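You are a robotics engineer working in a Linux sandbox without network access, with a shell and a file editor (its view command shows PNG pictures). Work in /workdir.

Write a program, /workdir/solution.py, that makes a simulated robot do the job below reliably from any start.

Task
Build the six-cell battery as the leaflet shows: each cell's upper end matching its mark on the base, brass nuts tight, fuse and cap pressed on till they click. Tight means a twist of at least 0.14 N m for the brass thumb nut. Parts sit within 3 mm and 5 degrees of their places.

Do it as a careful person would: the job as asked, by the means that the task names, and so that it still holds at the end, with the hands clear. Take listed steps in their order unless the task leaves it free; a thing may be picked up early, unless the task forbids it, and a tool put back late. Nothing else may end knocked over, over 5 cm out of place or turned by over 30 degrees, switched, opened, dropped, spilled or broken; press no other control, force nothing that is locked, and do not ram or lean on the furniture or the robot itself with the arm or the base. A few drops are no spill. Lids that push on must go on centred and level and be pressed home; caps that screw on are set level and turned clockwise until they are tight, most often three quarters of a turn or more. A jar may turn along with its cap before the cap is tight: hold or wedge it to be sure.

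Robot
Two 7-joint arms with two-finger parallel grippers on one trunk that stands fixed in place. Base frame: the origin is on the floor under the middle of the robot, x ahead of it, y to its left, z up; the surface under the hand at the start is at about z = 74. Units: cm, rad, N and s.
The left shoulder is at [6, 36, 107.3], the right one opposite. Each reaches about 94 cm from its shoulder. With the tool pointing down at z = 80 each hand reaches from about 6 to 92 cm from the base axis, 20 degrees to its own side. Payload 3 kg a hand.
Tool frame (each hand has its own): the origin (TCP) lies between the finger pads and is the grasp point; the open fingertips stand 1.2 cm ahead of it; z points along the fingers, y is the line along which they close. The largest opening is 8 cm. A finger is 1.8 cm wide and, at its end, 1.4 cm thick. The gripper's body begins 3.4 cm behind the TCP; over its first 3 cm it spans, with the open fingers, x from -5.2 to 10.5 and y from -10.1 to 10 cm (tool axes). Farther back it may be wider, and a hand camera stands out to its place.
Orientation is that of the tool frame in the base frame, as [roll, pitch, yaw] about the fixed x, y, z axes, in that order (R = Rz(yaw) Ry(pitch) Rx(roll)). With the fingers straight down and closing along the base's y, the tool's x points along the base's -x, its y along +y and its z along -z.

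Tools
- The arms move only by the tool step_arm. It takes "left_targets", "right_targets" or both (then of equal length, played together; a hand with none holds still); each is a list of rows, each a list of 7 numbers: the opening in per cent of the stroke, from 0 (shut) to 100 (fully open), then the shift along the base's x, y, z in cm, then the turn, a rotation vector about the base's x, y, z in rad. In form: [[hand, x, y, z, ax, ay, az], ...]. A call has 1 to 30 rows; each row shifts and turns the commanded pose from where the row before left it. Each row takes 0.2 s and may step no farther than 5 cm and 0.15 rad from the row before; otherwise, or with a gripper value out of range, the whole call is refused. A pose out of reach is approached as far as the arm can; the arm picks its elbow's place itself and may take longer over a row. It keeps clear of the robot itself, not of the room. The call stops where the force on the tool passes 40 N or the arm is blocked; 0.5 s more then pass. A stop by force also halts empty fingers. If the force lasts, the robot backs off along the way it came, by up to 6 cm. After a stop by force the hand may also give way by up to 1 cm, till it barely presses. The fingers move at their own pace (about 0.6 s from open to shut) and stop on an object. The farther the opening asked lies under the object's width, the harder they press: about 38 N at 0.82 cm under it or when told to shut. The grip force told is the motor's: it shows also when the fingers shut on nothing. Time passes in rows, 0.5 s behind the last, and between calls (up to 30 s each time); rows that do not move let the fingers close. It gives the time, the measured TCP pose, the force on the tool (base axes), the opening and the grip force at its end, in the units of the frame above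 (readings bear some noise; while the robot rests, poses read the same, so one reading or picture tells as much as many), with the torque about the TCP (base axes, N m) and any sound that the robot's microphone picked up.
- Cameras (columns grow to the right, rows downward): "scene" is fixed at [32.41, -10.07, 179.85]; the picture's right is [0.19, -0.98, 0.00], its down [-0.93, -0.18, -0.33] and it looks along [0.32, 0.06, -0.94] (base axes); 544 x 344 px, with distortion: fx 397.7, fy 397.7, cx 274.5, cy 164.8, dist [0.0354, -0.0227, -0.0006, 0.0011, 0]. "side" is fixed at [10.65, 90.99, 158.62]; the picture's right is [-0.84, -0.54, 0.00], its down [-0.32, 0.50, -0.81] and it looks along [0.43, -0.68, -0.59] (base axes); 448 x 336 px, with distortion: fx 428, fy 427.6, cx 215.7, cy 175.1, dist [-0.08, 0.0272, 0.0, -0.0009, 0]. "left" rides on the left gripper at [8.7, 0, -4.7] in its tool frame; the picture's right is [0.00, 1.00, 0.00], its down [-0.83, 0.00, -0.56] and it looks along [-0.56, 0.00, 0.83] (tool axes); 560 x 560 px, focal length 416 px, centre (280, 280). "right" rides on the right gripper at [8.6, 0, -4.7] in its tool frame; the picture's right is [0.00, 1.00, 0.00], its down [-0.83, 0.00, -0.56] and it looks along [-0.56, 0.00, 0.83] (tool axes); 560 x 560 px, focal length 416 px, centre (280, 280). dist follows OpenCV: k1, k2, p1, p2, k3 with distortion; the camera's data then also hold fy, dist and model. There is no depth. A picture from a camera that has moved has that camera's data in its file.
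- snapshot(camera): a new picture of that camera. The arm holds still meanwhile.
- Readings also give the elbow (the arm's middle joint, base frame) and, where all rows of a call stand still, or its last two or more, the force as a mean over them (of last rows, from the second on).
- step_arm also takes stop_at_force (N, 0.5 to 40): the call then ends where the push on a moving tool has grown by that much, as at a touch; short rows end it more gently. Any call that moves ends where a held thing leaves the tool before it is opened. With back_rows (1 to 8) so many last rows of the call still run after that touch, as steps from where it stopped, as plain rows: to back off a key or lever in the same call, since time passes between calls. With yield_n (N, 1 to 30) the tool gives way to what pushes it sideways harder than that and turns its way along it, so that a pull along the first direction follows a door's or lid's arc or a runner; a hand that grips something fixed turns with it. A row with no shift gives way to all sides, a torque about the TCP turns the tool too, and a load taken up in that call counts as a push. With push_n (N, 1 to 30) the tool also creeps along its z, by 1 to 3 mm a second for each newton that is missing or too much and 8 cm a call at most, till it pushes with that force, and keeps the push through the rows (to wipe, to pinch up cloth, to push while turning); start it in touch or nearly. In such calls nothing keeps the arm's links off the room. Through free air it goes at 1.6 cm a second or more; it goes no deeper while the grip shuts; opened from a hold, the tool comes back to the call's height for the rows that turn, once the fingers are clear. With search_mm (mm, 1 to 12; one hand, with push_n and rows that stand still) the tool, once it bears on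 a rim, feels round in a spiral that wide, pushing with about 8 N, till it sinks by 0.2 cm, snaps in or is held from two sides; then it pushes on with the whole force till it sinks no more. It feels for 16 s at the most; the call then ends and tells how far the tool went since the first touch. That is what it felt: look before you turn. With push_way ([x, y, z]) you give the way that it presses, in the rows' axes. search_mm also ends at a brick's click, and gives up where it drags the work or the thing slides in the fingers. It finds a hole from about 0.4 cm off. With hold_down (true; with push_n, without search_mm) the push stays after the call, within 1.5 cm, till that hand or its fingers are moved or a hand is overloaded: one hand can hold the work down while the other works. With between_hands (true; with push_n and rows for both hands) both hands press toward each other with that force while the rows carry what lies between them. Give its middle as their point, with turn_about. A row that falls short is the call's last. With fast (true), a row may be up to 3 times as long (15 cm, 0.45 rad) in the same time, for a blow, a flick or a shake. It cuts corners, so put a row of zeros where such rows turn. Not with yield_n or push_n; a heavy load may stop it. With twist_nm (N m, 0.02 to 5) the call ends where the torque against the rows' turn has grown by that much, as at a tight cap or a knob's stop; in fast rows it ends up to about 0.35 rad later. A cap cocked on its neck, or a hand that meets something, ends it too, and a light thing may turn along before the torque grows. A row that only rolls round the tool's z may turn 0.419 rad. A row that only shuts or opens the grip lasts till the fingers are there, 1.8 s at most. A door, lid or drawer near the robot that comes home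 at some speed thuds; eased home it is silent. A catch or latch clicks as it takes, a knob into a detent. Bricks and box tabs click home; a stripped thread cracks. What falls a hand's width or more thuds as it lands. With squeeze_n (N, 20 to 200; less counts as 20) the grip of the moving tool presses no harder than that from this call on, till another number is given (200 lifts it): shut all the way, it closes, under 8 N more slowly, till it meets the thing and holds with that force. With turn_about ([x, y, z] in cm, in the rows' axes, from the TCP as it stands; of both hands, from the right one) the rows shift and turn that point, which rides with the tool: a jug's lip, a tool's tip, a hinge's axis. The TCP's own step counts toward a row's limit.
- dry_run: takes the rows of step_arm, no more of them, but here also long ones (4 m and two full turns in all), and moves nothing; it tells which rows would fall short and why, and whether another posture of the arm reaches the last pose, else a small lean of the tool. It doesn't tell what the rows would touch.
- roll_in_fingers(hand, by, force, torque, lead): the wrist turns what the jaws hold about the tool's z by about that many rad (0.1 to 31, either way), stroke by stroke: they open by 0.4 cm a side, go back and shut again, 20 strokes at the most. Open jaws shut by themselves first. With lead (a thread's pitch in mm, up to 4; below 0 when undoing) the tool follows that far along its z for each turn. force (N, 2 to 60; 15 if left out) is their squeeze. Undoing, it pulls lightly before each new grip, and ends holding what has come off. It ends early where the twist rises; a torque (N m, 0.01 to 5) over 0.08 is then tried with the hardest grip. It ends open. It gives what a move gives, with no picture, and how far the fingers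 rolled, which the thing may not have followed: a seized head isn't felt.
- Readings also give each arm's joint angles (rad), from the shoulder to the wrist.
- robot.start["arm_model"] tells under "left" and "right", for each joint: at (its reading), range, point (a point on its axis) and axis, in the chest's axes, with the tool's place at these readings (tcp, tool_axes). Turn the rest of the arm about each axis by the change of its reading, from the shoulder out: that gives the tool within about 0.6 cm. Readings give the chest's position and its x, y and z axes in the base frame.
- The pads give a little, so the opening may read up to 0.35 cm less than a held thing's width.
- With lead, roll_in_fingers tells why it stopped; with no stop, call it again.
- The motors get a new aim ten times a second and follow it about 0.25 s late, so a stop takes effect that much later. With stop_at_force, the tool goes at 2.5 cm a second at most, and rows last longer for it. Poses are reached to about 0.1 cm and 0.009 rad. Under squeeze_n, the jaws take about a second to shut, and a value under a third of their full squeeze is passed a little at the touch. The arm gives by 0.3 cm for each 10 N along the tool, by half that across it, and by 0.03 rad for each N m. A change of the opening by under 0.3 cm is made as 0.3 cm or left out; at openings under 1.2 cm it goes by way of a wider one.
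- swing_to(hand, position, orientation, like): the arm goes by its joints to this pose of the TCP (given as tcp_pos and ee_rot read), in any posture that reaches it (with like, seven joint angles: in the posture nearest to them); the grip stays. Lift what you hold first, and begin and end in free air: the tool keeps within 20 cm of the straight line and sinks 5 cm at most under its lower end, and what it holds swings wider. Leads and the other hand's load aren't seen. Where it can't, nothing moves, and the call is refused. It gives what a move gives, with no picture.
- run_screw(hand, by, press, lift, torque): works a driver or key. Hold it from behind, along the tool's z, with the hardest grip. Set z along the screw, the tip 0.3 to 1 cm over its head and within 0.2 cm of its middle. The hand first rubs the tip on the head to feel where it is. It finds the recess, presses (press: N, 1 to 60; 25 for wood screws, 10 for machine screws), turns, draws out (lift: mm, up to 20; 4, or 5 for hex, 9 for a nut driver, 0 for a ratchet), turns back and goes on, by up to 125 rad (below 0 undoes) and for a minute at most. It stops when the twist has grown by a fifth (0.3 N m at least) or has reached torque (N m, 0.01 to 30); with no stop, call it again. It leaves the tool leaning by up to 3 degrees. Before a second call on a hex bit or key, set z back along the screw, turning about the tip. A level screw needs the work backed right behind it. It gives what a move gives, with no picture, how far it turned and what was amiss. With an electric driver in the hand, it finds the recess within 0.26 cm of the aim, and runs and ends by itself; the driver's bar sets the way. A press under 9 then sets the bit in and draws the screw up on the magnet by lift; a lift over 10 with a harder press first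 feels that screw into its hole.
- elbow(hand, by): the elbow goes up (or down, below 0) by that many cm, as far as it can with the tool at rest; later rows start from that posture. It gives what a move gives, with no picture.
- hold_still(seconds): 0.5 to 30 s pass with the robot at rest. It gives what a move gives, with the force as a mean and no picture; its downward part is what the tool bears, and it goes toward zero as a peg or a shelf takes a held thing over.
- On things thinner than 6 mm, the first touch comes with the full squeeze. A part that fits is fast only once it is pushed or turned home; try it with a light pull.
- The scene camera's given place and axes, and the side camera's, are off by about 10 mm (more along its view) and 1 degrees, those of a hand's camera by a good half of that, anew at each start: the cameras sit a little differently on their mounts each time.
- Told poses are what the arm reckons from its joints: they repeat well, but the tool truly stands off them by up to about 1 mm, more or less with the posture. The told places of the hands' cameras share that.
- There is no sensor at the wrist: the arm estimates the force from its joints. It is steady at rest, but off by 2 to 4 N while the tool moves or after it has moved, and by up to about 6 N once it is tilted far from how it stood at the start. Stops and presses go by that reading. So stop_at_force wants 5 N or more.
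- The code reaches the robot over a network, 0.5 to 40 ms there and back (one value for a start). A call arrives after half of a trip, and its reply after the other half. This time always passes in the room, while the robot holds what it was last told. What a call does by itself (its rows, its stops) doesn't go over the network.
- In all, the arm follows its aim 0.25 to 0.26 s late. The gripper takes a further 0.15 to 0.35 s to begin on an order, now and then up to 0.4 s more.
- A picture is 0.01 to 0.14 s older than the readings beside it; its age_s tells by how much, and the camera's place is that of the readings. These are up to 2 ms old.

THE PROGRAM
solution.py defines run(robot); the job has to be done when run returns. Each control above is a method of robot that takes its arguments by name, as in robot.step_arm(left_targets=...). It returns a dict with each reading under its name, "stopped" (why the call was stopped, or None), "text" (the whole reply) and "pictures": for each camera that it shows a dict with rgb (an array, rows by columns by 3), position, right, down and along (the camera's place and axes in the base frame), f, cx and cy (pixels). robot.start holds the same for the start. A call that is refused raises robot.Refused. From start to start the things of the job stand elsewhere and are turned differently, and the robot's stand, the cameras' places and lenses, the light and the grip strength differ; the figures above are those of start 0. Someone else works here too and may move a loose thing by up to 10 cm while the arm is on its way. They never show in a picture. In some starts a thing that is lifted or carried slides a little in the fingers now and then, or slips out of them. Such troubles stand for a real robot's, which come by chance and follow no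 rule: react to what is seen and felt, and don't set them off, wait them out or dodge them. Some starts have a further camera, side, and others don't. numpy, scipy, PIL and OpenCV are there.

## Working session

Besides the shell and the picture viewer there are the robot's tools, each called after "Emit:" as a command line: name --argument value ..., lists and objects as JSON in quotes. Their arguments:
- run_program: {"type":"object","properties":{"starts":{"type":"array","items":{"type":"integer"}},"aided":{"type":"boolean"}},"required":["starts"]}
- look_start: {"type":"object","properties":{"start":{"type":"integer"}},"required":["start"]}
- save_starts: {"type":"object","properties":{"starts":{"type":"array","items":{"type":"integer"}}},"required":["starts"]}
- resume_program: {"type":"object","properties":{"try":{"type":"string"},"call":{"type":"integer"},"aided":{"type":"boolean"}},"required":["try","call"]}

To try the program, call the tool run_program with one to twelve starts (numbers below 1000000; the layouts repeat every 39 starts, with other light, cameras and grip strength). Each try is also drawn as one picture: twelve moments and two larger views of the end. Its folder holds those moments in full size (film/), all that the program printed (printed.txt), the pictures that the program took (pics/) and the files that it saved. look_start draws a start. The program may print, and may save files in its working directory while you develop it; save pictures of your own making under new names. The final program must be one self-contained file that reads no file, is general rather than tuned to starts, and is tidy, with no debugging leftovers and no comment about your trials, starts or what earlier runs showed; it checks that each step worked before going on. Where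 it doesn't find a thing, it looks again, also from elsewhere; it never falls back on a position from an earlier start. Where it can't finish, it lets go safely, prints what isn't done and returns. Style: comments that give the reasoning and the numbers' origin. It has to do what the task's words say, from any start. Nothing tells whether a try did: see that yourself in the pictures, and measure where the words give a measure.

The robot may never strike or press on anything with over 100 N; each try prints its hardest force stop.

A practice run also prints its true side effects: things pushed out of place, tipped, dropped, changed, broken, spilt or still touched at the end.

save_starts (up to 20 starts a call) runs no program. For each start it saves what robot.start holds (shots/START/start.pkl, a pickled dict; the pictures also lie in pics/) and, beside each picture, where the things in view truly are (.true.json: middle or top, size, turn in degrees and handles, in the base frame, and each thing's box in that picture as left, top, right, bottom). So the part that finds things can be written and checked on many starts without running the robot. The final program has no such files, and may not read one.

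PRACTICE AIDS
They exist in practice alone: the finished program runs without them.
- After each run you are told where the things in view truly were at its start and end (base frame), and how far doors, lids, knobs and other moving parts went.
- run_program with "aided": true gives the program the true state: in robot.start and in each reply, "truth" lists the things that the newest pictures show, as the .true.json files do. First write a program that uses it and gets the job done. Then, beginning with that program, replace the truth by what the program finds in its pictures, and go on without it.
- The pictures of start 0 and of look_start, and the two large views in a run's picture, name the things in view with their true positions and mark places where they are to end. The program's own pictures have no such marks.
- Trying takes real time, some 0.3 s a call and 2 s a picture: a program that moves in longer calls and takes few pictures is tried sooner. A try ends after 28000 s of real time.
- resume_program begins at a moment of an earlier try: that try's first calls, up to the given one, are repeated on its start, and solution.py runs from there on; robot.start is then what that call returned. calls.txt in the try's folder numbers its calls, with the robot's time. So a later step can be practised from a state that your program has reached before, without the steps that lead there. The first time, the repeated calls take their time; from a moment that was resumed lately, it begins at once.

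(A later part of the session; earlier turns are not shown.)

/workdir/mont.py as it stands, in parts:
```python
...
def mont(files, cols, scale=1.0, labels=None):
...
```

View /workdir/tmp/a.png

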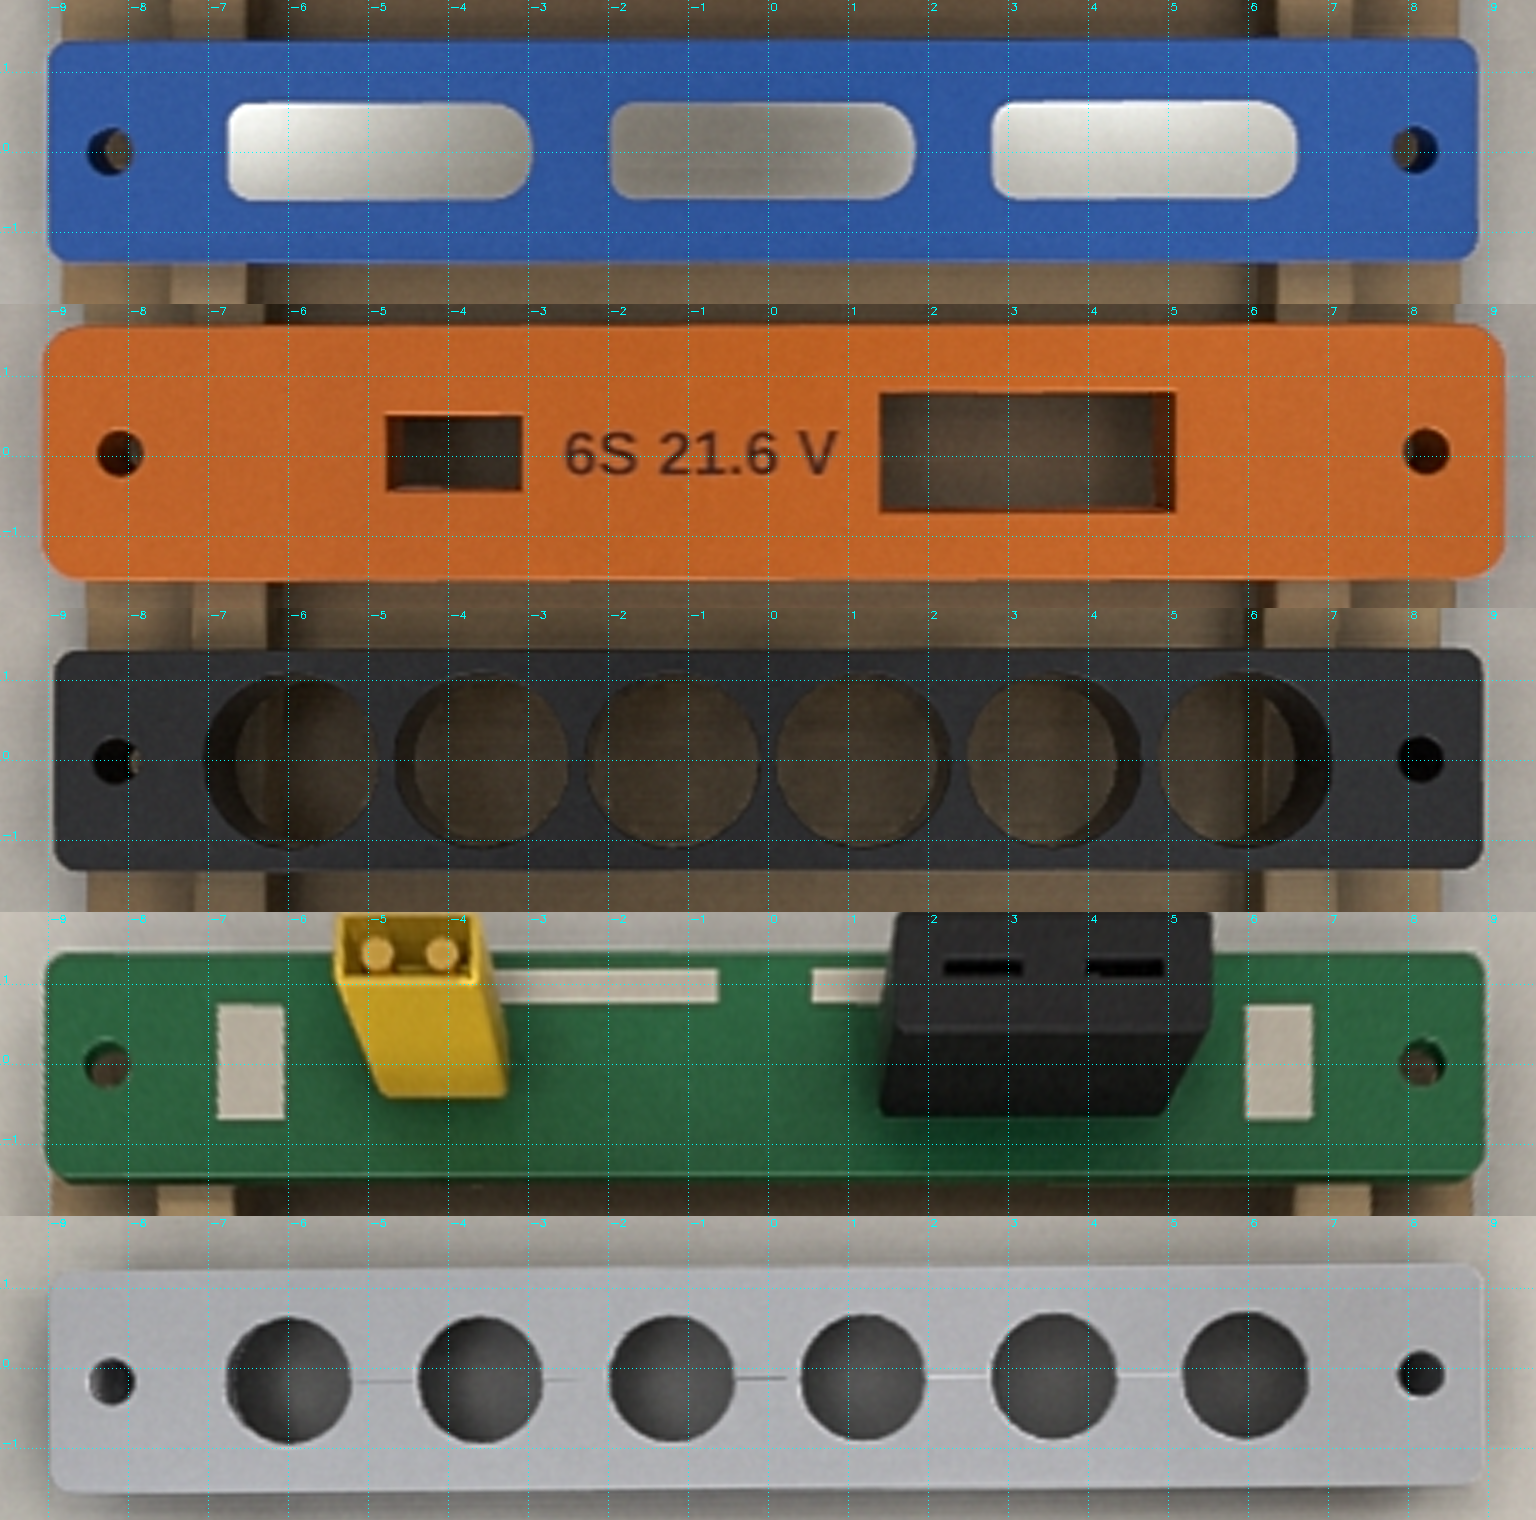

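```bash
cd /workdir && ls && cat src/a_geometry.py src/b_vision.py
```

```text
dev.py
lib0.py
mont.py
pics
runs
shots
solution.py
src
start0
t1.py
tab.py
tmp
import itertools

import cv2
import numpy as np
from scipy.spatial.transform import Rotation

# ---------------------------------------------------------------------------
# Geometry. Lengths are in cm, angles in rad, poses are 4 x 4 matrices.
# ---------------------------------------------------------------------------

EX, EY, EZ = np.eye(3)
DEG = np.pi / 180


def unit(v):
    return v / np.maximum(np.linalg.norm(v, axis=-1, keepdims=True), 1e-12)


def wrap(angle):
    return (angle + np.pi) % (2 * np.pi) - np.pi


def turn(rotvec):
    return cv2.Rodrigues(np.asarray(rotvec, float))[0]


def rotvec_of(axes):
    return Rotation.from_matrix(axes).as_rotvec()


def pose(place=(0, 0, 0), axes=None):
    result = np.eye(4)
    result[:3, 3] = place
    if axes is not None:
        result[:3, :3] = axes
    return result


def level(place, yaw):
    return pose(place, turn(EZ * yaw))


def inverse(p):
    return pose(-p[:3, :3].T @ p[:3, 3], p[:3, :3].T)


def apply(p, points):
    return np.asarray(points, float) @ p[:3, :3].T + p[:3, 3]


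def shifted(p, shift):
    return pose(p[:3, 3] + shift, p[:3, :3])


def nudged(p, step):
    """The pose moved by step = (shift, rotation vector), in its own axes."""
    return p @ pose(step[:3], turn(step[3:]))


def difference(a, b):
    """The step that nudges pose a to pose b."""
    d = inverse(a) @ b
    return np.r_[d[:3, 3], rotvec_of(d[:3, :3])]


def yaw_of(p):
    return np.arctan2(p[1, 0], p[0, 0])


def tilt_of(p):
    return np.arccos(np.clip(p[2, 2], -1, 1))


def distance(a, b):
    return float(np.linalg.norm(np.asarray(a, float) - b))


# ---------------------------------------------------------------------------
# Pictures and colours
# ---------------------------------------------------------------------------

# Each paint: hue (degrees, middle and half width), saturation range and range of
# brightness, all after dividing by the colour of the table top in the same picture.
PAINTS = {
    'orange': ((22, 11), (0.62, 1.1), (0.35, 9)),
    'red': ((357, 12), (0.55, 1.1), (0.25, 9)),
    'brass': ((43, 11), (0.60, 1.1), (0.22, 9)),
    'green': ((135, 32), (0.30, 1.1), (0.12, 9)),
    'blue': ((216, 16), (0.50, 1.1), (0.25, 9)),
    'purple': ((272, 22), (0.35, 1.1), (0.22, 9)),
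    'wood': ((35, 12), (0.24, 0.62), (0.20, 9)),
    'black': (None, (-1, 0.45), (-1, 0.42)),
    'grey': ((225, 60), (0.02, 0.25), (0.55, 9)),
    'metal': (None, (-1, 0.25), (0.30, 9)),
}


def ramp(value, low, high, soft):
    """1 well inside low..high, 0 well outside, one half on the limits."""
    return np.clip(np.minimum(value - low, high - value) / soft + 0.5, 0, 1)


def likeness(colours, paint):
    """How much balanced colours (an array of rows x columns x 3) look like a paint."""
    hue, saturation, value = np.moveaxis(cv2.cvtColor(colours, cv2.COLOR_RGB2HSV), -1, 0)
    hues, saturations, values = PAINTS[paint]
    result = ramp(saturation, *saturations, 0.1) * ramp(value, *values, 0.1)
    if hues:
        result *= ramp((hue - hues[0] + 180) % 360 - 180, -hues[1], hues[1], 5)
    return result


class View:
    """A hand camera's picture, its told pose, and its pose after the mount's correction."""

    def __init__(self, picture, mount=np.eye(4), solids=(), white=None):
        axes = np.column_stack([picture[k] for k in ('right', 'down', 'along')])
        self.told = pose(picture['position'], Rotation.from_matrix(axes).as_matrix())
        self.mount = mount
        self.f = picture['f']
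        # The told centre counts from the picture's corner, arrays from the first pixel's middle.
        self.centre = np.array([picture['cx'], picture['cy']]) - 0.5
        self.rgb = picture['rgb']
        self.size = np.array(self.rgb.shape[1::-1])
        self.solids = list(solids)
        self.white = self.table_colour() if white is None else white

    def table_colour(self):
        """The table fills most of a view, and it is bright and nearly colourless."""
        pixels = self.rgb[::6, ::6].reshape(-1, 3).astype(np.float32) + 1
        value = pixels.max(1)
        pale = pixels[(pixels.min(1) > 0.7 * value) & (value > 0.6 * np.percentile(value, 90))]
        return np.median(pale if len(pale) > 50 else pixels, axis=0)

    @property
    def pose(self):
        return self.told @ self.mount

    def project(self, points):
        local = apply(inverse(self.pose), points)
        return self.centre + self.f * local[..., :2] / np.maximum(local[..., 2:], 1e-3)

    def ray(self, pixels):
        xy = (np.asarray(pixels, float) - self.centre) / self.f
        return unit(np.concatenate([xy, np.ones_like(xy[..., :1])], -1) @ self.pose[:3, :3].T)

    def at_height(self, pixels, z):
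        eye, ray = self.pose[:3, 3], self.ray(pixels)
        return eye + ray * (z - eye[2]) / np.minimum(ray[..., 2:], -1e-3)

    def inside(self, pixels, margin=2):
        return np.all((pixels > margin) & (pixels < self.size - 1 - margin), axis=-1)

    def colours(self, pixels):
        """Balanced colours at an array (rows x columns x 2) of pixel places."""
        image = self.rgb.astype(np.float32) / self.white
        return cv2.remap(image, pixels.astype(np.float32), None, cv2.INTER_LINEAR,
                         borderMode=cv2.BORDER_REPLICATE)

    def sees(self, points, solids=()):
        """Which points lie in the picture with no finger, nor any of solids, in front."""
        free = self.inside(self.project(points))
        for solid in [*self.solids, *solids]:
            free &= ~blocks(solid, points, self.pose[:3, 3])
        return free


# ---------------------------------------------------------------------------
# Shapes: every part is a few upright prisms, with rims (holes, prints) on their tops
# ---------------------------------------------------------------------------

def outline(length, width, radius=0.0, at=(0, 0), spacing=0.25):
    """Points round a rectangle with rounded corners, and the outward normals there."""
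    points, normals = [], []
    half = np.array([length, width]) / 2 - radius
    for k, corner in enumerate([(1, 1), (-1, 1), (-1, -1), (1, -1)]):
        count = max(int(radius * np.pi / 2 / spacing), 3) if radius else 0
        for angle in (k + (np.arange(count) + 0.5) / max(count, 1)) * np.pi / 2:
            normal = np.array([np.cos(angle), np.sin(angle)])
            points.append(half * corner + radius * normal)
            normals.append(normal)
        normal = np.round([-np.sin(k * np.pi / 2), np.cos(k * np.pi / 2)])
        along = np.array([-normal[1], normal[0]])
        span = 2 * half[k % 2]
        count = max(int(span / spacing), 2) if span > 1e-6 else 0
        for s in (np.arange(count) + 0.5) / max(count, 1) * span:
            points.append(half * corner + radius * normal + s * along)
            normals.append(normal)
    return np.array(points) + at, np.array(normals)


def circle(diameter, at=(0, 0)):
    return outline(diameter, diameter, diameter / 2, at, spacing=min(0.2, diameter / 6))


class Prism:
    def __init__(self, paint, length, width, low, high, radius=0.0, at=(0, 0), rims=(),
                 spacing=0.25):
        self.paint, self.low, self.high, self.radius, self.rims = paint, low, high, radius, rims
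        self.points, self.normals = outline(length, width, radius, at, spacing)
        self.corners = at + np.array([(1, 1), (-1, 1), (-1, -1), (1, -1)]) * (
            np.array([length, width]) / 2 - radius)
        # For hiding what is behind it, eight sides are near enough to any outline.
        sides = np.array([(np.cos(a), np.sin(a), 0) for a in np.arange(8) * np.pi / 4])
        self.planes = np.vstack([sides, EZ, -EZ])
        self.offsets = np.r_[(self.corners @ sides[:, :2].T).max(0) + radius, high, -low]

    def solid(self, where, margin=0.0):
        planes = self.planes @ where[:3, :3].T
        return planes, self.offsets + planes @ where[:3, 3] + margin

    def edges(self, eye):
        """Rows of (point, tangent, way into the painted face, 1 if on the silhouette)."""
        rows = []

        def add(xy, z, normals, inward, outer):
            n = np.c_[normals, np.zeros(len(xy))]
            rows.append(np.c_[xy, np.full(len(xy), z), np.cross(EZ, n), inward(n),
                              np.broadcast_to(outer, len(xy))])

        facing = np.sum(self.normals * (eye[:2] - self.points), axis=1) > 0
        for z, out in ((self.high, 1), (self.low, -1)):
            if (eye[2] - z) * out > 0:
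                add(self.points, z, self.normals, lambda n: -n, ~facing)
            else:
                add(self.points[facing], z, self.normals[facing], lambda n: 0 * n - out * EZ, 1)
        if eye[2] > self.high:
            for points, normals in self.rims:
                add(points, self.high, normals, lambda n: n, 0)
        # The two upright lines where the sides turn away from the eye.
        way = self.corners - eye[:2]
        reach = np.linalg.norm(way, axis=1)
        heights = np.arange(self.low + 0.15, self.high - 0.1, 0.25)
        if reach.min() > self.radius + 0.3 and len(heights) > 2 and facing.any():
            ahead = np.arctan2(*way.mean(0)[::-1])
            bearing = wrap(np.arctan2(way[:, 1], way[:, 0]) - ahead)
            for side in (1, -1):
                grazing = side * bearing + np.arcsin(self.radius / reach)
                k = grazing.argmax()
                angle = ahead + side * (grazing[k] + np.pi / 2)
                normal = np.array([np.cos(angle), np.sin(angle), 0])
                foot = self.corners[k] + self.radius * normal[:2]
                rows.append(np.array([[*foot, z, *EZ, *-normal, 1] for z in heights]))
        return np.vstack(rows)


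def rod(paint, diameter, low, high, at=(0, 0), rims=()):
    return Prism(paint, diameter, diameter, low, high, diameter / 2, at, rims, spacing=0.2)


def blocks(solid, points, eye):
    """Which of the sight lines from points to the eye pass through a convex solid."""
    planes, offsets = solid
    room = offsets - points @ planes.T
    rate = (eye - points) @ planes.T
    when = room / np.where(np.abs(rate) < 1e-9, 1e-9, rate)
    enter = np.where(rate < -1e-9, when, 0).max(-1)
    leave = np.where(rate >= -1e-9, when, 1).min(-1)
    return np.maximum(enter, 0) < np.minimum(leave, 1)


# ---------------------------------------------------------------------------
# Fitting a shape's edges to pictures
# ---------------------------------------------------------------------------

def find_edges(view, shape, where, reach, hidden_by=()):
    """Search reach cm to both sides of each visible edge point for the edge in the picture.

    Returns rows of (point in the shape's frame, pixel found, normal in the picture,
    weight, offset from the expected pixel)."""
    eye = apply(inverse(where), view.pose[:3, 3])
    own = [prism.solid(where, -0.04) for prism in shape]
    found = [np.zeros((0, 9))]
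    for k, prism in enumerate(shape):
        if prism.paint is None:
            continue
        edges = prism.edges(eye)
        edges = edges[view.sees(apply(where, edges[:, :3]), [*own[:k], *own[k + 1:], *hidden_by])]
        if not len(edges):
            continue
        pixel, ahead, inner = (view.project(apply(where, edges[:, :3] + 0.01 * step))
                               for step in (0, edges[:, 3:6], edges[:, 6:9]))
        tangent = unit(ahead - pixel)
        normal = np.c_[tangent[:, 1], -tangent[:, 0]]
        normal *= -np.sign(np.sum(normal * (inner - pixel), axis=1, keepdims=True))
        scale = view.f / np.linalg.norm(edges[:, :3] - eye, axis=1).mean()
        span = max(reach * scale, 2.0)
        # Half-pixel steps along the normal; three lines side by side lessen the grain.
        steps = np.arange(-int(2 * span) - 6, int(2 * span) + 7) / 2
        lines = (pixel[:, None, None] + normal[:, None, None] * steps[:, None, None]
                 + tangent[:, None, None] * np.array([-1, 0, 1])[:, None])
        profile = view.colours(lines.reshape(len(pixel), -1, 2))
        profile = profile.reshape(len(pixel), -1, 3, 3).mean(2)
        painted = cv2.blur(likeness(profile, prism.paint), (3, 1))
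        # The square root lets an edge between two dark colours count as well.
        soft = cv2.GaussianBlur(np.sqrt(profile + 0.02), (5, 1), 1.0)
        slope = np.linalg.norm(soft[:, 7:-5] - soft[:, 5:-7], axis=2)
        within, beyond = painted[:, 2:-10], painted[:, 10:-2]
        score = (np.sqrt(slope) * (0.1 + within) * (1 - 0.8 * beyond * edges[:, 9:])
                 * np.exp(-0.5 * (steps[6:-6] / span) ** 2))
        peak = (slope[:, 1:-1] >= slope[:, :-2]) & (slope[:, 1:-1] >= slope[:, 2:])
        best = (score[:, 1:-1] * peak).argmax(1) + 1
        row = np.arange(len(best))
        before, top, after = (slope[row, best + i] for i in (-1, 0, 1))
        offset = steps[6 + best] + np.clip(
            0.25 * (after - before) / np.maximum(2 * top - before - after, 1e-6), -0.5, 0.5)
        weight = (np.clip((top - 0.012) / 0.06, 0, 1) * (0.1 + 0.9 * within[row, best])
                  * peak[row, best - 1])
        pixel = pixel + normal * offset[:, None]
        found.append(np.c_[edges[:, :3], pixel, normal, weight * view.inside(pixel), offset])
    return np.vstack(found)


def edge_equations(view, where, found):
    """Misses in pixels, and their derivatives by a nudge of the shape and of the camera."""
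    to_camera = inverse(view.pose) @ where
    local = apply(to_camera, found[:, :3])
    flat = local[:, :2] / local[:, 2:]
    normal = found[:, 5:7]
    miss = np.sum((view.centre + view.f * flat - found[:, 3:5]) * normal, axis=1)
    by_point = view.f / local[:, 2:] * np.c_[normal, -np.sum(normal * flat, axis=1)]
    in_shape = by_point @ to_camera[:3, :3]
    return (miss, np.c_[in_shape, np.cross(found[:, :3], in_shape)],
            -np.c_[by_point, np.cross(local, by_point)])


def fit(shape, views, guess, spread, reaches=(1.0, 0.5, 0.25, 0.1, 0.05), hidden_by=(),
        with_mount=False):
    """The pose at which the shape's edges lie on the views' edges, and the share that do.

    spread tells how far the guess may be off along and about the shape's own axes.
    with_mount also corrects the camera's mount, which all the views share."""
    where, mount = guess, views[0].mount
    # The mount is told to be off by some 6 mm and 0.6 degrees.
    prior = 1 / np.r_[spread, [0.6] * 3, [0.012] * 3] ** 2
    free = 12 if with_mount else 6
    for reach in reaches:
        found = [find_edges(view, shape, where, reach, hidden_by) for view in views]
        for _ in range(4):
            parts = [edge_equations(view, where, f) for view, f in zip(views, found)]
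            miss, by_shape, by_camera = (np.concatenate(p) for p in zip(*parts))
            weight = np.concatenate(found)[:, 7]
            if weight.sum() < 5:
                return guess, 0.0
            # Cauchy weights, as wide as the better half of the misses.
            width = max(np.median(np.abs(miss[weight > 0.5 * weight.max()])) * 1.5, 0.4)
            weight = weight / (width ** 2 + miss ** 2) / 4
            slopes = np.c_[by_shape, by_camera][:, :free]
            off = np.r_[difference(guess, where), difference(np.eye(4), mount)][:free]
            step = -np.linalg.solve((slopes.T * weight) @ slopes + np.diag(prior[:free]),
                                    slopes.T @ (weight * miss) + prior[:free] * off)
            where = nudged(where, step[:6])
            if with_mount:
                mount = nudged(mount, step[6:])
                for view in views:
                    view.mount = mount
    return where, float(np.mean((np.abs(miss) < 1.0) & (np.concatenate(found)[:, 7] > 0.25)))
```

```bash
cd /workdir && cat dev.py lib0.py t1.py tab.py mont.py; ls runs; ls shots/0 shots/0/pics
```

```text
import glob,pickle,json,sys,os
exec(''.join(open(f).read() for f in sorted(glob.glob('/workdir/src/[a-y]_*.py'))))
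from mont import mont
np.set_printoptions(precision=3,suppress=True,linewidth=160)
def draw(view,shape,where,scale=2,reach=None,crop=True,hidden=(),img=None):
    im=cv2.resize(view.rgb[:,:,::-1],None,fx=scale,fy=scale,interpolation=cv2.INTER_CUBIC) if img is None else img
    f=find_edges(view,shape,where,reach or 0.05,hidden)
    px=view.project(apply(where,f[:,:3]))
    for p,r in zip(px,f):
        ok=r[7]>0.25 and abs(r[8])<1
        cv2.circle(im,tuple(np.round(((p+0.5)*scale-0.5)*16).astype(int)),12,(0,255,0) if ok else (255,0,255),-1,cv2.LINE_AA,4)
    if crop and len(px):
        lo=np.maximum((px.min(0)-15)*scale,0).astype(int); hi=((px.max(0)+15)*scale).astype(int)
        im=im[lo[1]:hi[1],lo[0]:hi[0]]
    return im
def rectify(view,where,z,xr,yr,res=0.01):
    xs=np.arange(xr[0],xr[1],res); ys=np.arange(yr[1],yr[0],-res)
    X,Y=np.meshgrid(xs,ys); P=np.stack([X,Y,0*X+z],-1)
    px=view.project(apply(where,P)).astype(np.float32)
    return cv2.remap(view.rgb[:,:,::-1].copy(),px,None,cv2.INTER_CUBIC)
def grid(im,xr,yr,res,step=1.0):
    im=im.copy()
    for x in np.arange(np.ceil(xr[0]/step)*step,xr[1],step):
        c=int(round((x-xr[0])/res)); im[::4,min(c,im.shape[1]-1)]=(255,255,0); cv2.putText(im,f'{x:g}',(c+2,10),0,0.35,(255,255,0),1)
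    for y in np.arange(np.ceil(yr[0]/step)*step,yr[1],step):
        r=int(round((yr[1]-y)/res)); im[min(r,im.shape[0]-1),::4]=(255,255,0); cv2.putText(im,f'{y:g}',(2,r-2),0,0.35,(255,255,0),1)
    return im
def loadpic(path):
    d=json.load(open(path+'.json')); d['rgb']=cv2.imread(path+'.png')[:,:,::-1].copy(); return d
def tune(make,par,views,guess,spread,rng=0.12,rounds=2,keys=None,hidden=()):
    par=dict(par); w,q=fit(make(**par),views,guess,spread,hidden_by=hidden)
    for it in range(rounds):
        for k in keys or par:
            vals=par[k]+np.linspace(-rng,rng,13)/(1+it); cs=[]
            for v in vals:
                if v<0 and k.startswith('r'): cs.append(9); continue
                sh=make(**{**par,k:v})
                w2,_=fit(sh,views,w,spread,(0.08,),hidden_by=hidden)
                f=np.vstack([find_edges(V,sh,w2,0.05,hidden) for V in views])
                cs.append(np.sum(f[:,7]*np.minimum(np.abs(f[:,8]),1.5))/f[:,7].sum())
            par[k]=float(vals[np.argmin(cs)])
            w,q=fit(make(**par),views,w,spread,(0.1,0.05),hidden_by=hidden)
    print({k:round(v,3) for k,v in par.items()},'q',round(q,2),'cost',round(min(cs),3),w[:3,3],rotvec_of(w[:3,:3])/DEG)
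    return par,w
import numpy as np, cv2, time, pickle
from scipy.spatial.transform import Rotation as Rot
def rpy(r): return Rot.from_euler('xyz', r).as_matrix()
def rv(v): return Rot.from_rotvec(v).as_matrix()
DOWN=np.diag([-1.,1,-1])
def tool(yaw=0,pitch=0,roll=0):
    return rv([0,0,np.radians(yaw)])@rv([0,-np.radians(pitch),0])@rv([np.radians(roll),0,0])@DOWN
class Bot:
    def __init__(s,robot):
        s.r=robot; s.last=robot.start; s.open={'left':100,'right':100}; s.n=0; s.pics=[]
    def pose(s,h): return np.array(s.last[h+'_tcp_pos']), rpy(s.last[h+'_ee_rot'])
    def go(s,h,p,R,**kw):
        p0,R0=s.pose(h); d=np.array(p)-p0; w=Rot.from_matrix(R@R0.T).as_rotvec()
        n=int(max(np.linalg.norm(d)/4.5,np.linalg.norm(w)/0.14))+1
        rows=[[s.open[h],*(d/n),*(w/n)] for _ in range(n)]
        rows=[[float(x) for x in r] for r in rows]
        while rows:
            t=time.time()
            s.last=s.r.step_arm(**{h+'_targets':rows[:30]},**kw); rows=rows[30:]
            print('go',h,np.round(p,2),s.last[h+'_tcp_pos'],s.last['stopped'],list(s.last['pictures'].keys()),round(time.time()-t,2),s.last['time_s'],s.last[h+'_joint angles'])
    def cam_to(s,h,c,R):
        s.go(h,np.array(c)-R@np.array([8.7,0,-4.7]),R)
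    def snap(s,c,name):
        t=time.time()
        r=s.r.snapshot(camera=c); p=r['pictures'][c]
        cv2.imwrite(f'{name}.png',p['rgb'][:,:,::-1])
        s.pics.append((name,c,p,{k:v for k,v in s.last.items() if k!='pictures'}))
        print('snap',name,round(time.time()-t,2),r.get('time_s'))
        return r
from dev import *
P=pickle.load(open('runs/005_start36/pics.pkl','rb'))
def base(my=-2.0,ml=1.8,mw=0.9,r=0.6,L=19.2,W=5.2,H=0.8,px=8.2,pd=0.5,posts='metal'):
    return [Prism('orange',L,W,0,H,r,(0,0),[outline(ml,mw,0,(x,my)) for x in np.arange(-6,6.1,2.4)]),
     rod(posts,pd,0.8,10.7,(px,0)),rod(posts,pd,0.8,10.7,(-px,0))]
g=level([62.4,-1.3,74],-95*DEG); M={}
for h in ('left','right'):
    V=[View(p[2]) for p in P if p[1]==h]
    w,q=fit(base(),V,g,[2,2,2,.05,.05,.1],(2,1.5,1,0.5,0.25,0.1,0.05,0.05),with_mount=True)
    print(h,q,w[:3,3],rotvec_of(w[:3,:3])/DEG,difference(np.eye(4),V[0].mount)); M[h]=V[0].mount
    if h=='left': tune(base,dict(my=-2.0,ml=1.8,mw=0.9,r=0.6,L=19.2,W=5.2,H=0.8,px=8.2,pd=0.5),V[:5],w,[1,1,1,.01,.01,.1],rounds=1)
pickle.dump(M,open('tmp/mount36.pkl','wb'))
P4=pickle.load(open('runs/004_start36/pics.pkl','rb')); D={p[0]:View(p[2],M[p[1]]) for p in P4}
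xr,yr=(-9.6,9.6),(-1.9,1.9); res=0.0125
ims=[]
for n,c,z,yaw in [('link0',[57.1,22.3,75.5],0.6,-90),('cover0',[63.1,22.4,75.5],1.0,-90),('black0',[69.1,22.4,75.5],1.2,-90),('board1',[75.1,22.4,75.5],0.16,-90),('grey0',[39.3,-0.4,74.1],1.2,153)]:
    ims.append(grid(rectify(D[n],level(c,yaw*DEG),z,xr,yr,res),xr,yr,res))
cv2.imwrite('tmp/a.png',np.vstack(ims))
import json,glob,pickle,collections
D=collections.defaultdict(list)
for s in range(40):
    th={}
    for f in glob.glob(f'shots/{s}/pics/*.true.json'):
        for t in json.load(open(f))['things']:
            th[(t['name'],tuple(t['centre']))]=t
    for k,t in th.items(): D[k[0]].append((s,t))
import sys
for n in sys.argv[1:]:
  for k in D:
    if n in k:
        print(k)
        for s,t in D[k]: print(' ',s,t['centre'],t['yaw'],t['tilt'],t['foot_top_z'])
print(D.keys())
import sys, cv2, numpy as np
def mont(files, cols, scale=1.0, labels=None):
    ims=[cv2.imread(f) if isinstance(f,str) else f for f in files]
    h=max(i.shape[0] for i in ims); w=max(i.shape[1] for i in ims)
    rows=(len(ims)+cols-1)//cols
    H,W=int(h*scale),int(w*scale)
    out=np.zeros((rows*H,cols*W,3),np.uint8)
    for k,i in enumerate(ims):
        i=cv2.resize(i,None,fx=scale,fy=scale,interpolation=cv2.INTER_CUBIC if scale>1 else cv2.INTER_AREA)
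        i=i[:H,:W]
        if labels: cv2.putText(i,str(labels[k]),(3,14),0,0.5,(0,255,255),1)
        r,c=divmod(k,cols); out[r*H:r*H+i.shape[0],c*W:c*W+i.shape[1]]=i
    return out
if __name__=='__main__':
    o=sys.argv[1]; cols=int(sys.argv[2]); sc=float(sys.argv[3]); fs=sys.argv[4:]
    cv2.imwrite(o,mont(fs,cols,sc,[f[-22:] for f in fs]))
003_start36
004_start36
005_start36
006_start36
shots/0:
pics
start.pkl

shots/0/pics:
000_left.json
000_left.png
000_left.true.json
000_right.json
000_right.png
000_right.true.json
000_scene.json
000_scene.png
000_scene.true.json
000_side.json
000_side.png
000_side.true.json
```

View /workdir/start0/pics/000_scene.png

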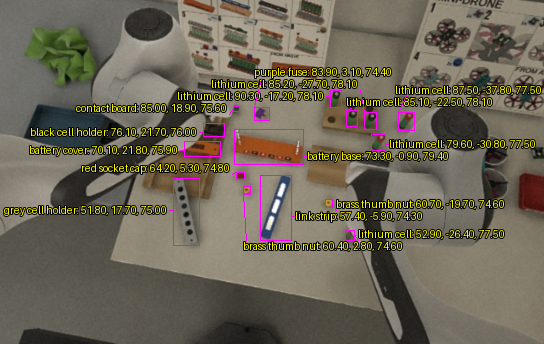

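```bash
cd /workdir && ls runs/004_start36 runs/006_start36 | head -80; cat shots/36/pics/000_scene.true.json | head -60; python3 - <<'E'
import pickle,cv2
from mont import mont
P=pickle.load(open('runs/004_start36/pics.pkl','rb'))
print([p[0] for p in P])
D={p[0]:p[2]['rgb'][:,:,::-1].copy() for p in P}
n=['board0','base0','fuse0','cap0','nut0','cell0','rack0','grip1','cover0']
cv2.imwrite('tmp/a.png',mont([D[k] for k in n],3,0.9,n))
E
```

```text
runs/004_start36:
base0.png
base1.png
base2.png
base3.png
black0.png
black1.png
board0.png
board1.png
board2.png
board3.png
calls.txt
cap0.png
cell0.png
cover0.png
cover1.png
film
film.png
fuse0.png
grey0.png
grip0.png
grip1.png
grip2.png
link0.png
link1.png
nut0.png
pics
pics.pkl
printed.txt
rack0.png
solution.py

runs/006_start36:
calls.txt
film
film.png
log.txt
pics
printed.txt
solution.py
{"time_s": 0.0, "things": [{"name": "battery base", "centre": [62.4, -1.3, 79.4], "size": [19.2, 5.2, 10.8], "yaw": -95.0, "tilt": 0, "foot_top_z": [74.0, 84.8], "box": [264, 118, 329, 140]}, {"name": "link strip", "centre": [57.1, 22.3, 75.7], "size": [18.0, 2.8, 0.6], "yaw": -90.0, "tilt": 0, "foot_top_z": [75.4, 76.0], "box": [189, 146, 249, 161]}, {"name": "black cell holder", "centre": [69.1, 22.4, 76.0], "size": [18.0, 2.8, 1.2], "yaw": -90.0, "tilt": 0, "foot_top_z": [75.4, 76.6], "box": [195, 108, 247, 122]}, {"name": "grey cell holder", "centre": [39.3, -0.4, 74.6], "size": [18.0, 2.8, 1.2], "yaw": 153.0, "tilt": 0, "foot_top_z": [74.0, 75.2], "box": [285, 176, 316, 238]}, {"name": "contact board", "centre": [75.1, 22.4, 76.4], "size": [18.0, 2.8, 2.0], "yaw": -90.0, "tilt": 0, "foot_top_z": [75.4, 77.4], "box": [207, 91, 246, 103]}, {"name": "battery cover", "centre": [63.1, 22.4, 75.9], "size": [18.4, 3.2, 1.0], "yaw": -90.0,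 "tilt": 0, "foot_top_z": [75.4, 76.4], "box": [187, 126, 249, 141]}, {"name": "lithium cell", "centre": [46.2, -10.5, 77.5], "size": [2.1, 2.1, 7.0], "yaw": 89.0, "tilt": 0, "foot_top_z": [74.0, 81.0], "box": [329, 172, 340, 185]}, {"name": "lithium cell", "centre": [68.6, -20.6, 78.1], "size": [2.1, 2.1, 7.0], "yaw": -93.0, "tilt": 180, "foot_top_z": [74.6, 81.6], "box": [354, 94, 366, 110]}, {"name": "lithium cell", "centre": [79.9, -24.5, 77.5], "size": [2.1, 2.1, 7.0], "yaw": -46.0, "tilt": 0, "foot_top_z": [74.0, 81.0], "box": [361, 60, 373, 78]}, {"name": "lithium cell", "centre": [74.1, -15.7, 78.1], "size": [2.1, 2.1, 7.0], "yaw": -93.0, "tilt": 180, "foot_top_z": [74.6, 81.6], "box": [336, 79, 347, 94]}, {"name": "lithium cell", "centre": [73.9, -2.3, 77.5], "size": [2.1, 2.1, 7.0], "yaw": -17.0, "tilt": 0, "foot_top_z": [74.0, 81.0], "box": [293, 84, 300, 101]}, {"name": "lithium cell", "centre": [68.4, -25.8, 78.1], "size": [2.1, 2.1, 7.0], "yaw": -93.0, "tilt": 180, "foot_top_z": [74.6, 81.6], "box": [371, 94, 383, 109]}, {"name": "brass thumb nut", "centre": [53.7, -4.9, 74.6], "size": [2.0, 2.0, 1.2], "yaw": 130.0, "tilt": 0, "foot_top_z": [74.0, 75.2], "box": [308, 154, 315, 161]}, {"name": "brass thumb nut", "centre": [51.0, 0.9, 74.6], "size": [2.0, 2.0, 1.2], "yaw": -24.0, "tilt": 0, "foot_top_z": [74.0, 75.2], "box": [290, 164, 296, 171]}, {"name": "purple fuse", "centre": [78.8, -5.7, 74.4], "size": [2.9, 0.9, 3.2], "yaw": 29.0, "tilt": 90, "foot_top_z": [74.0, 74.9], "box": [299, 75, 312, 87]}, {"name": "red socket cap", "centre": [71.4, -7.3, 74.8], "size": [2.2, 1.4, 1.6], "yaw": 94.0, "tilt": 0, "foot_top_z": [74.0, 75.6], "box": [309, 99, 317, 106]}]}['link0', 'cover0', 'black0', 'board0', 'link1', 'cover1', 'black1', 'board1', 'board2', 'board3',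 'base0', 'base1', 'base2', 'base3', 'grey0', 'fuse0', 'cap0', 'nut0', 'cell0', 'rack0', 'grip0', 'grip1', 'grip2']
```

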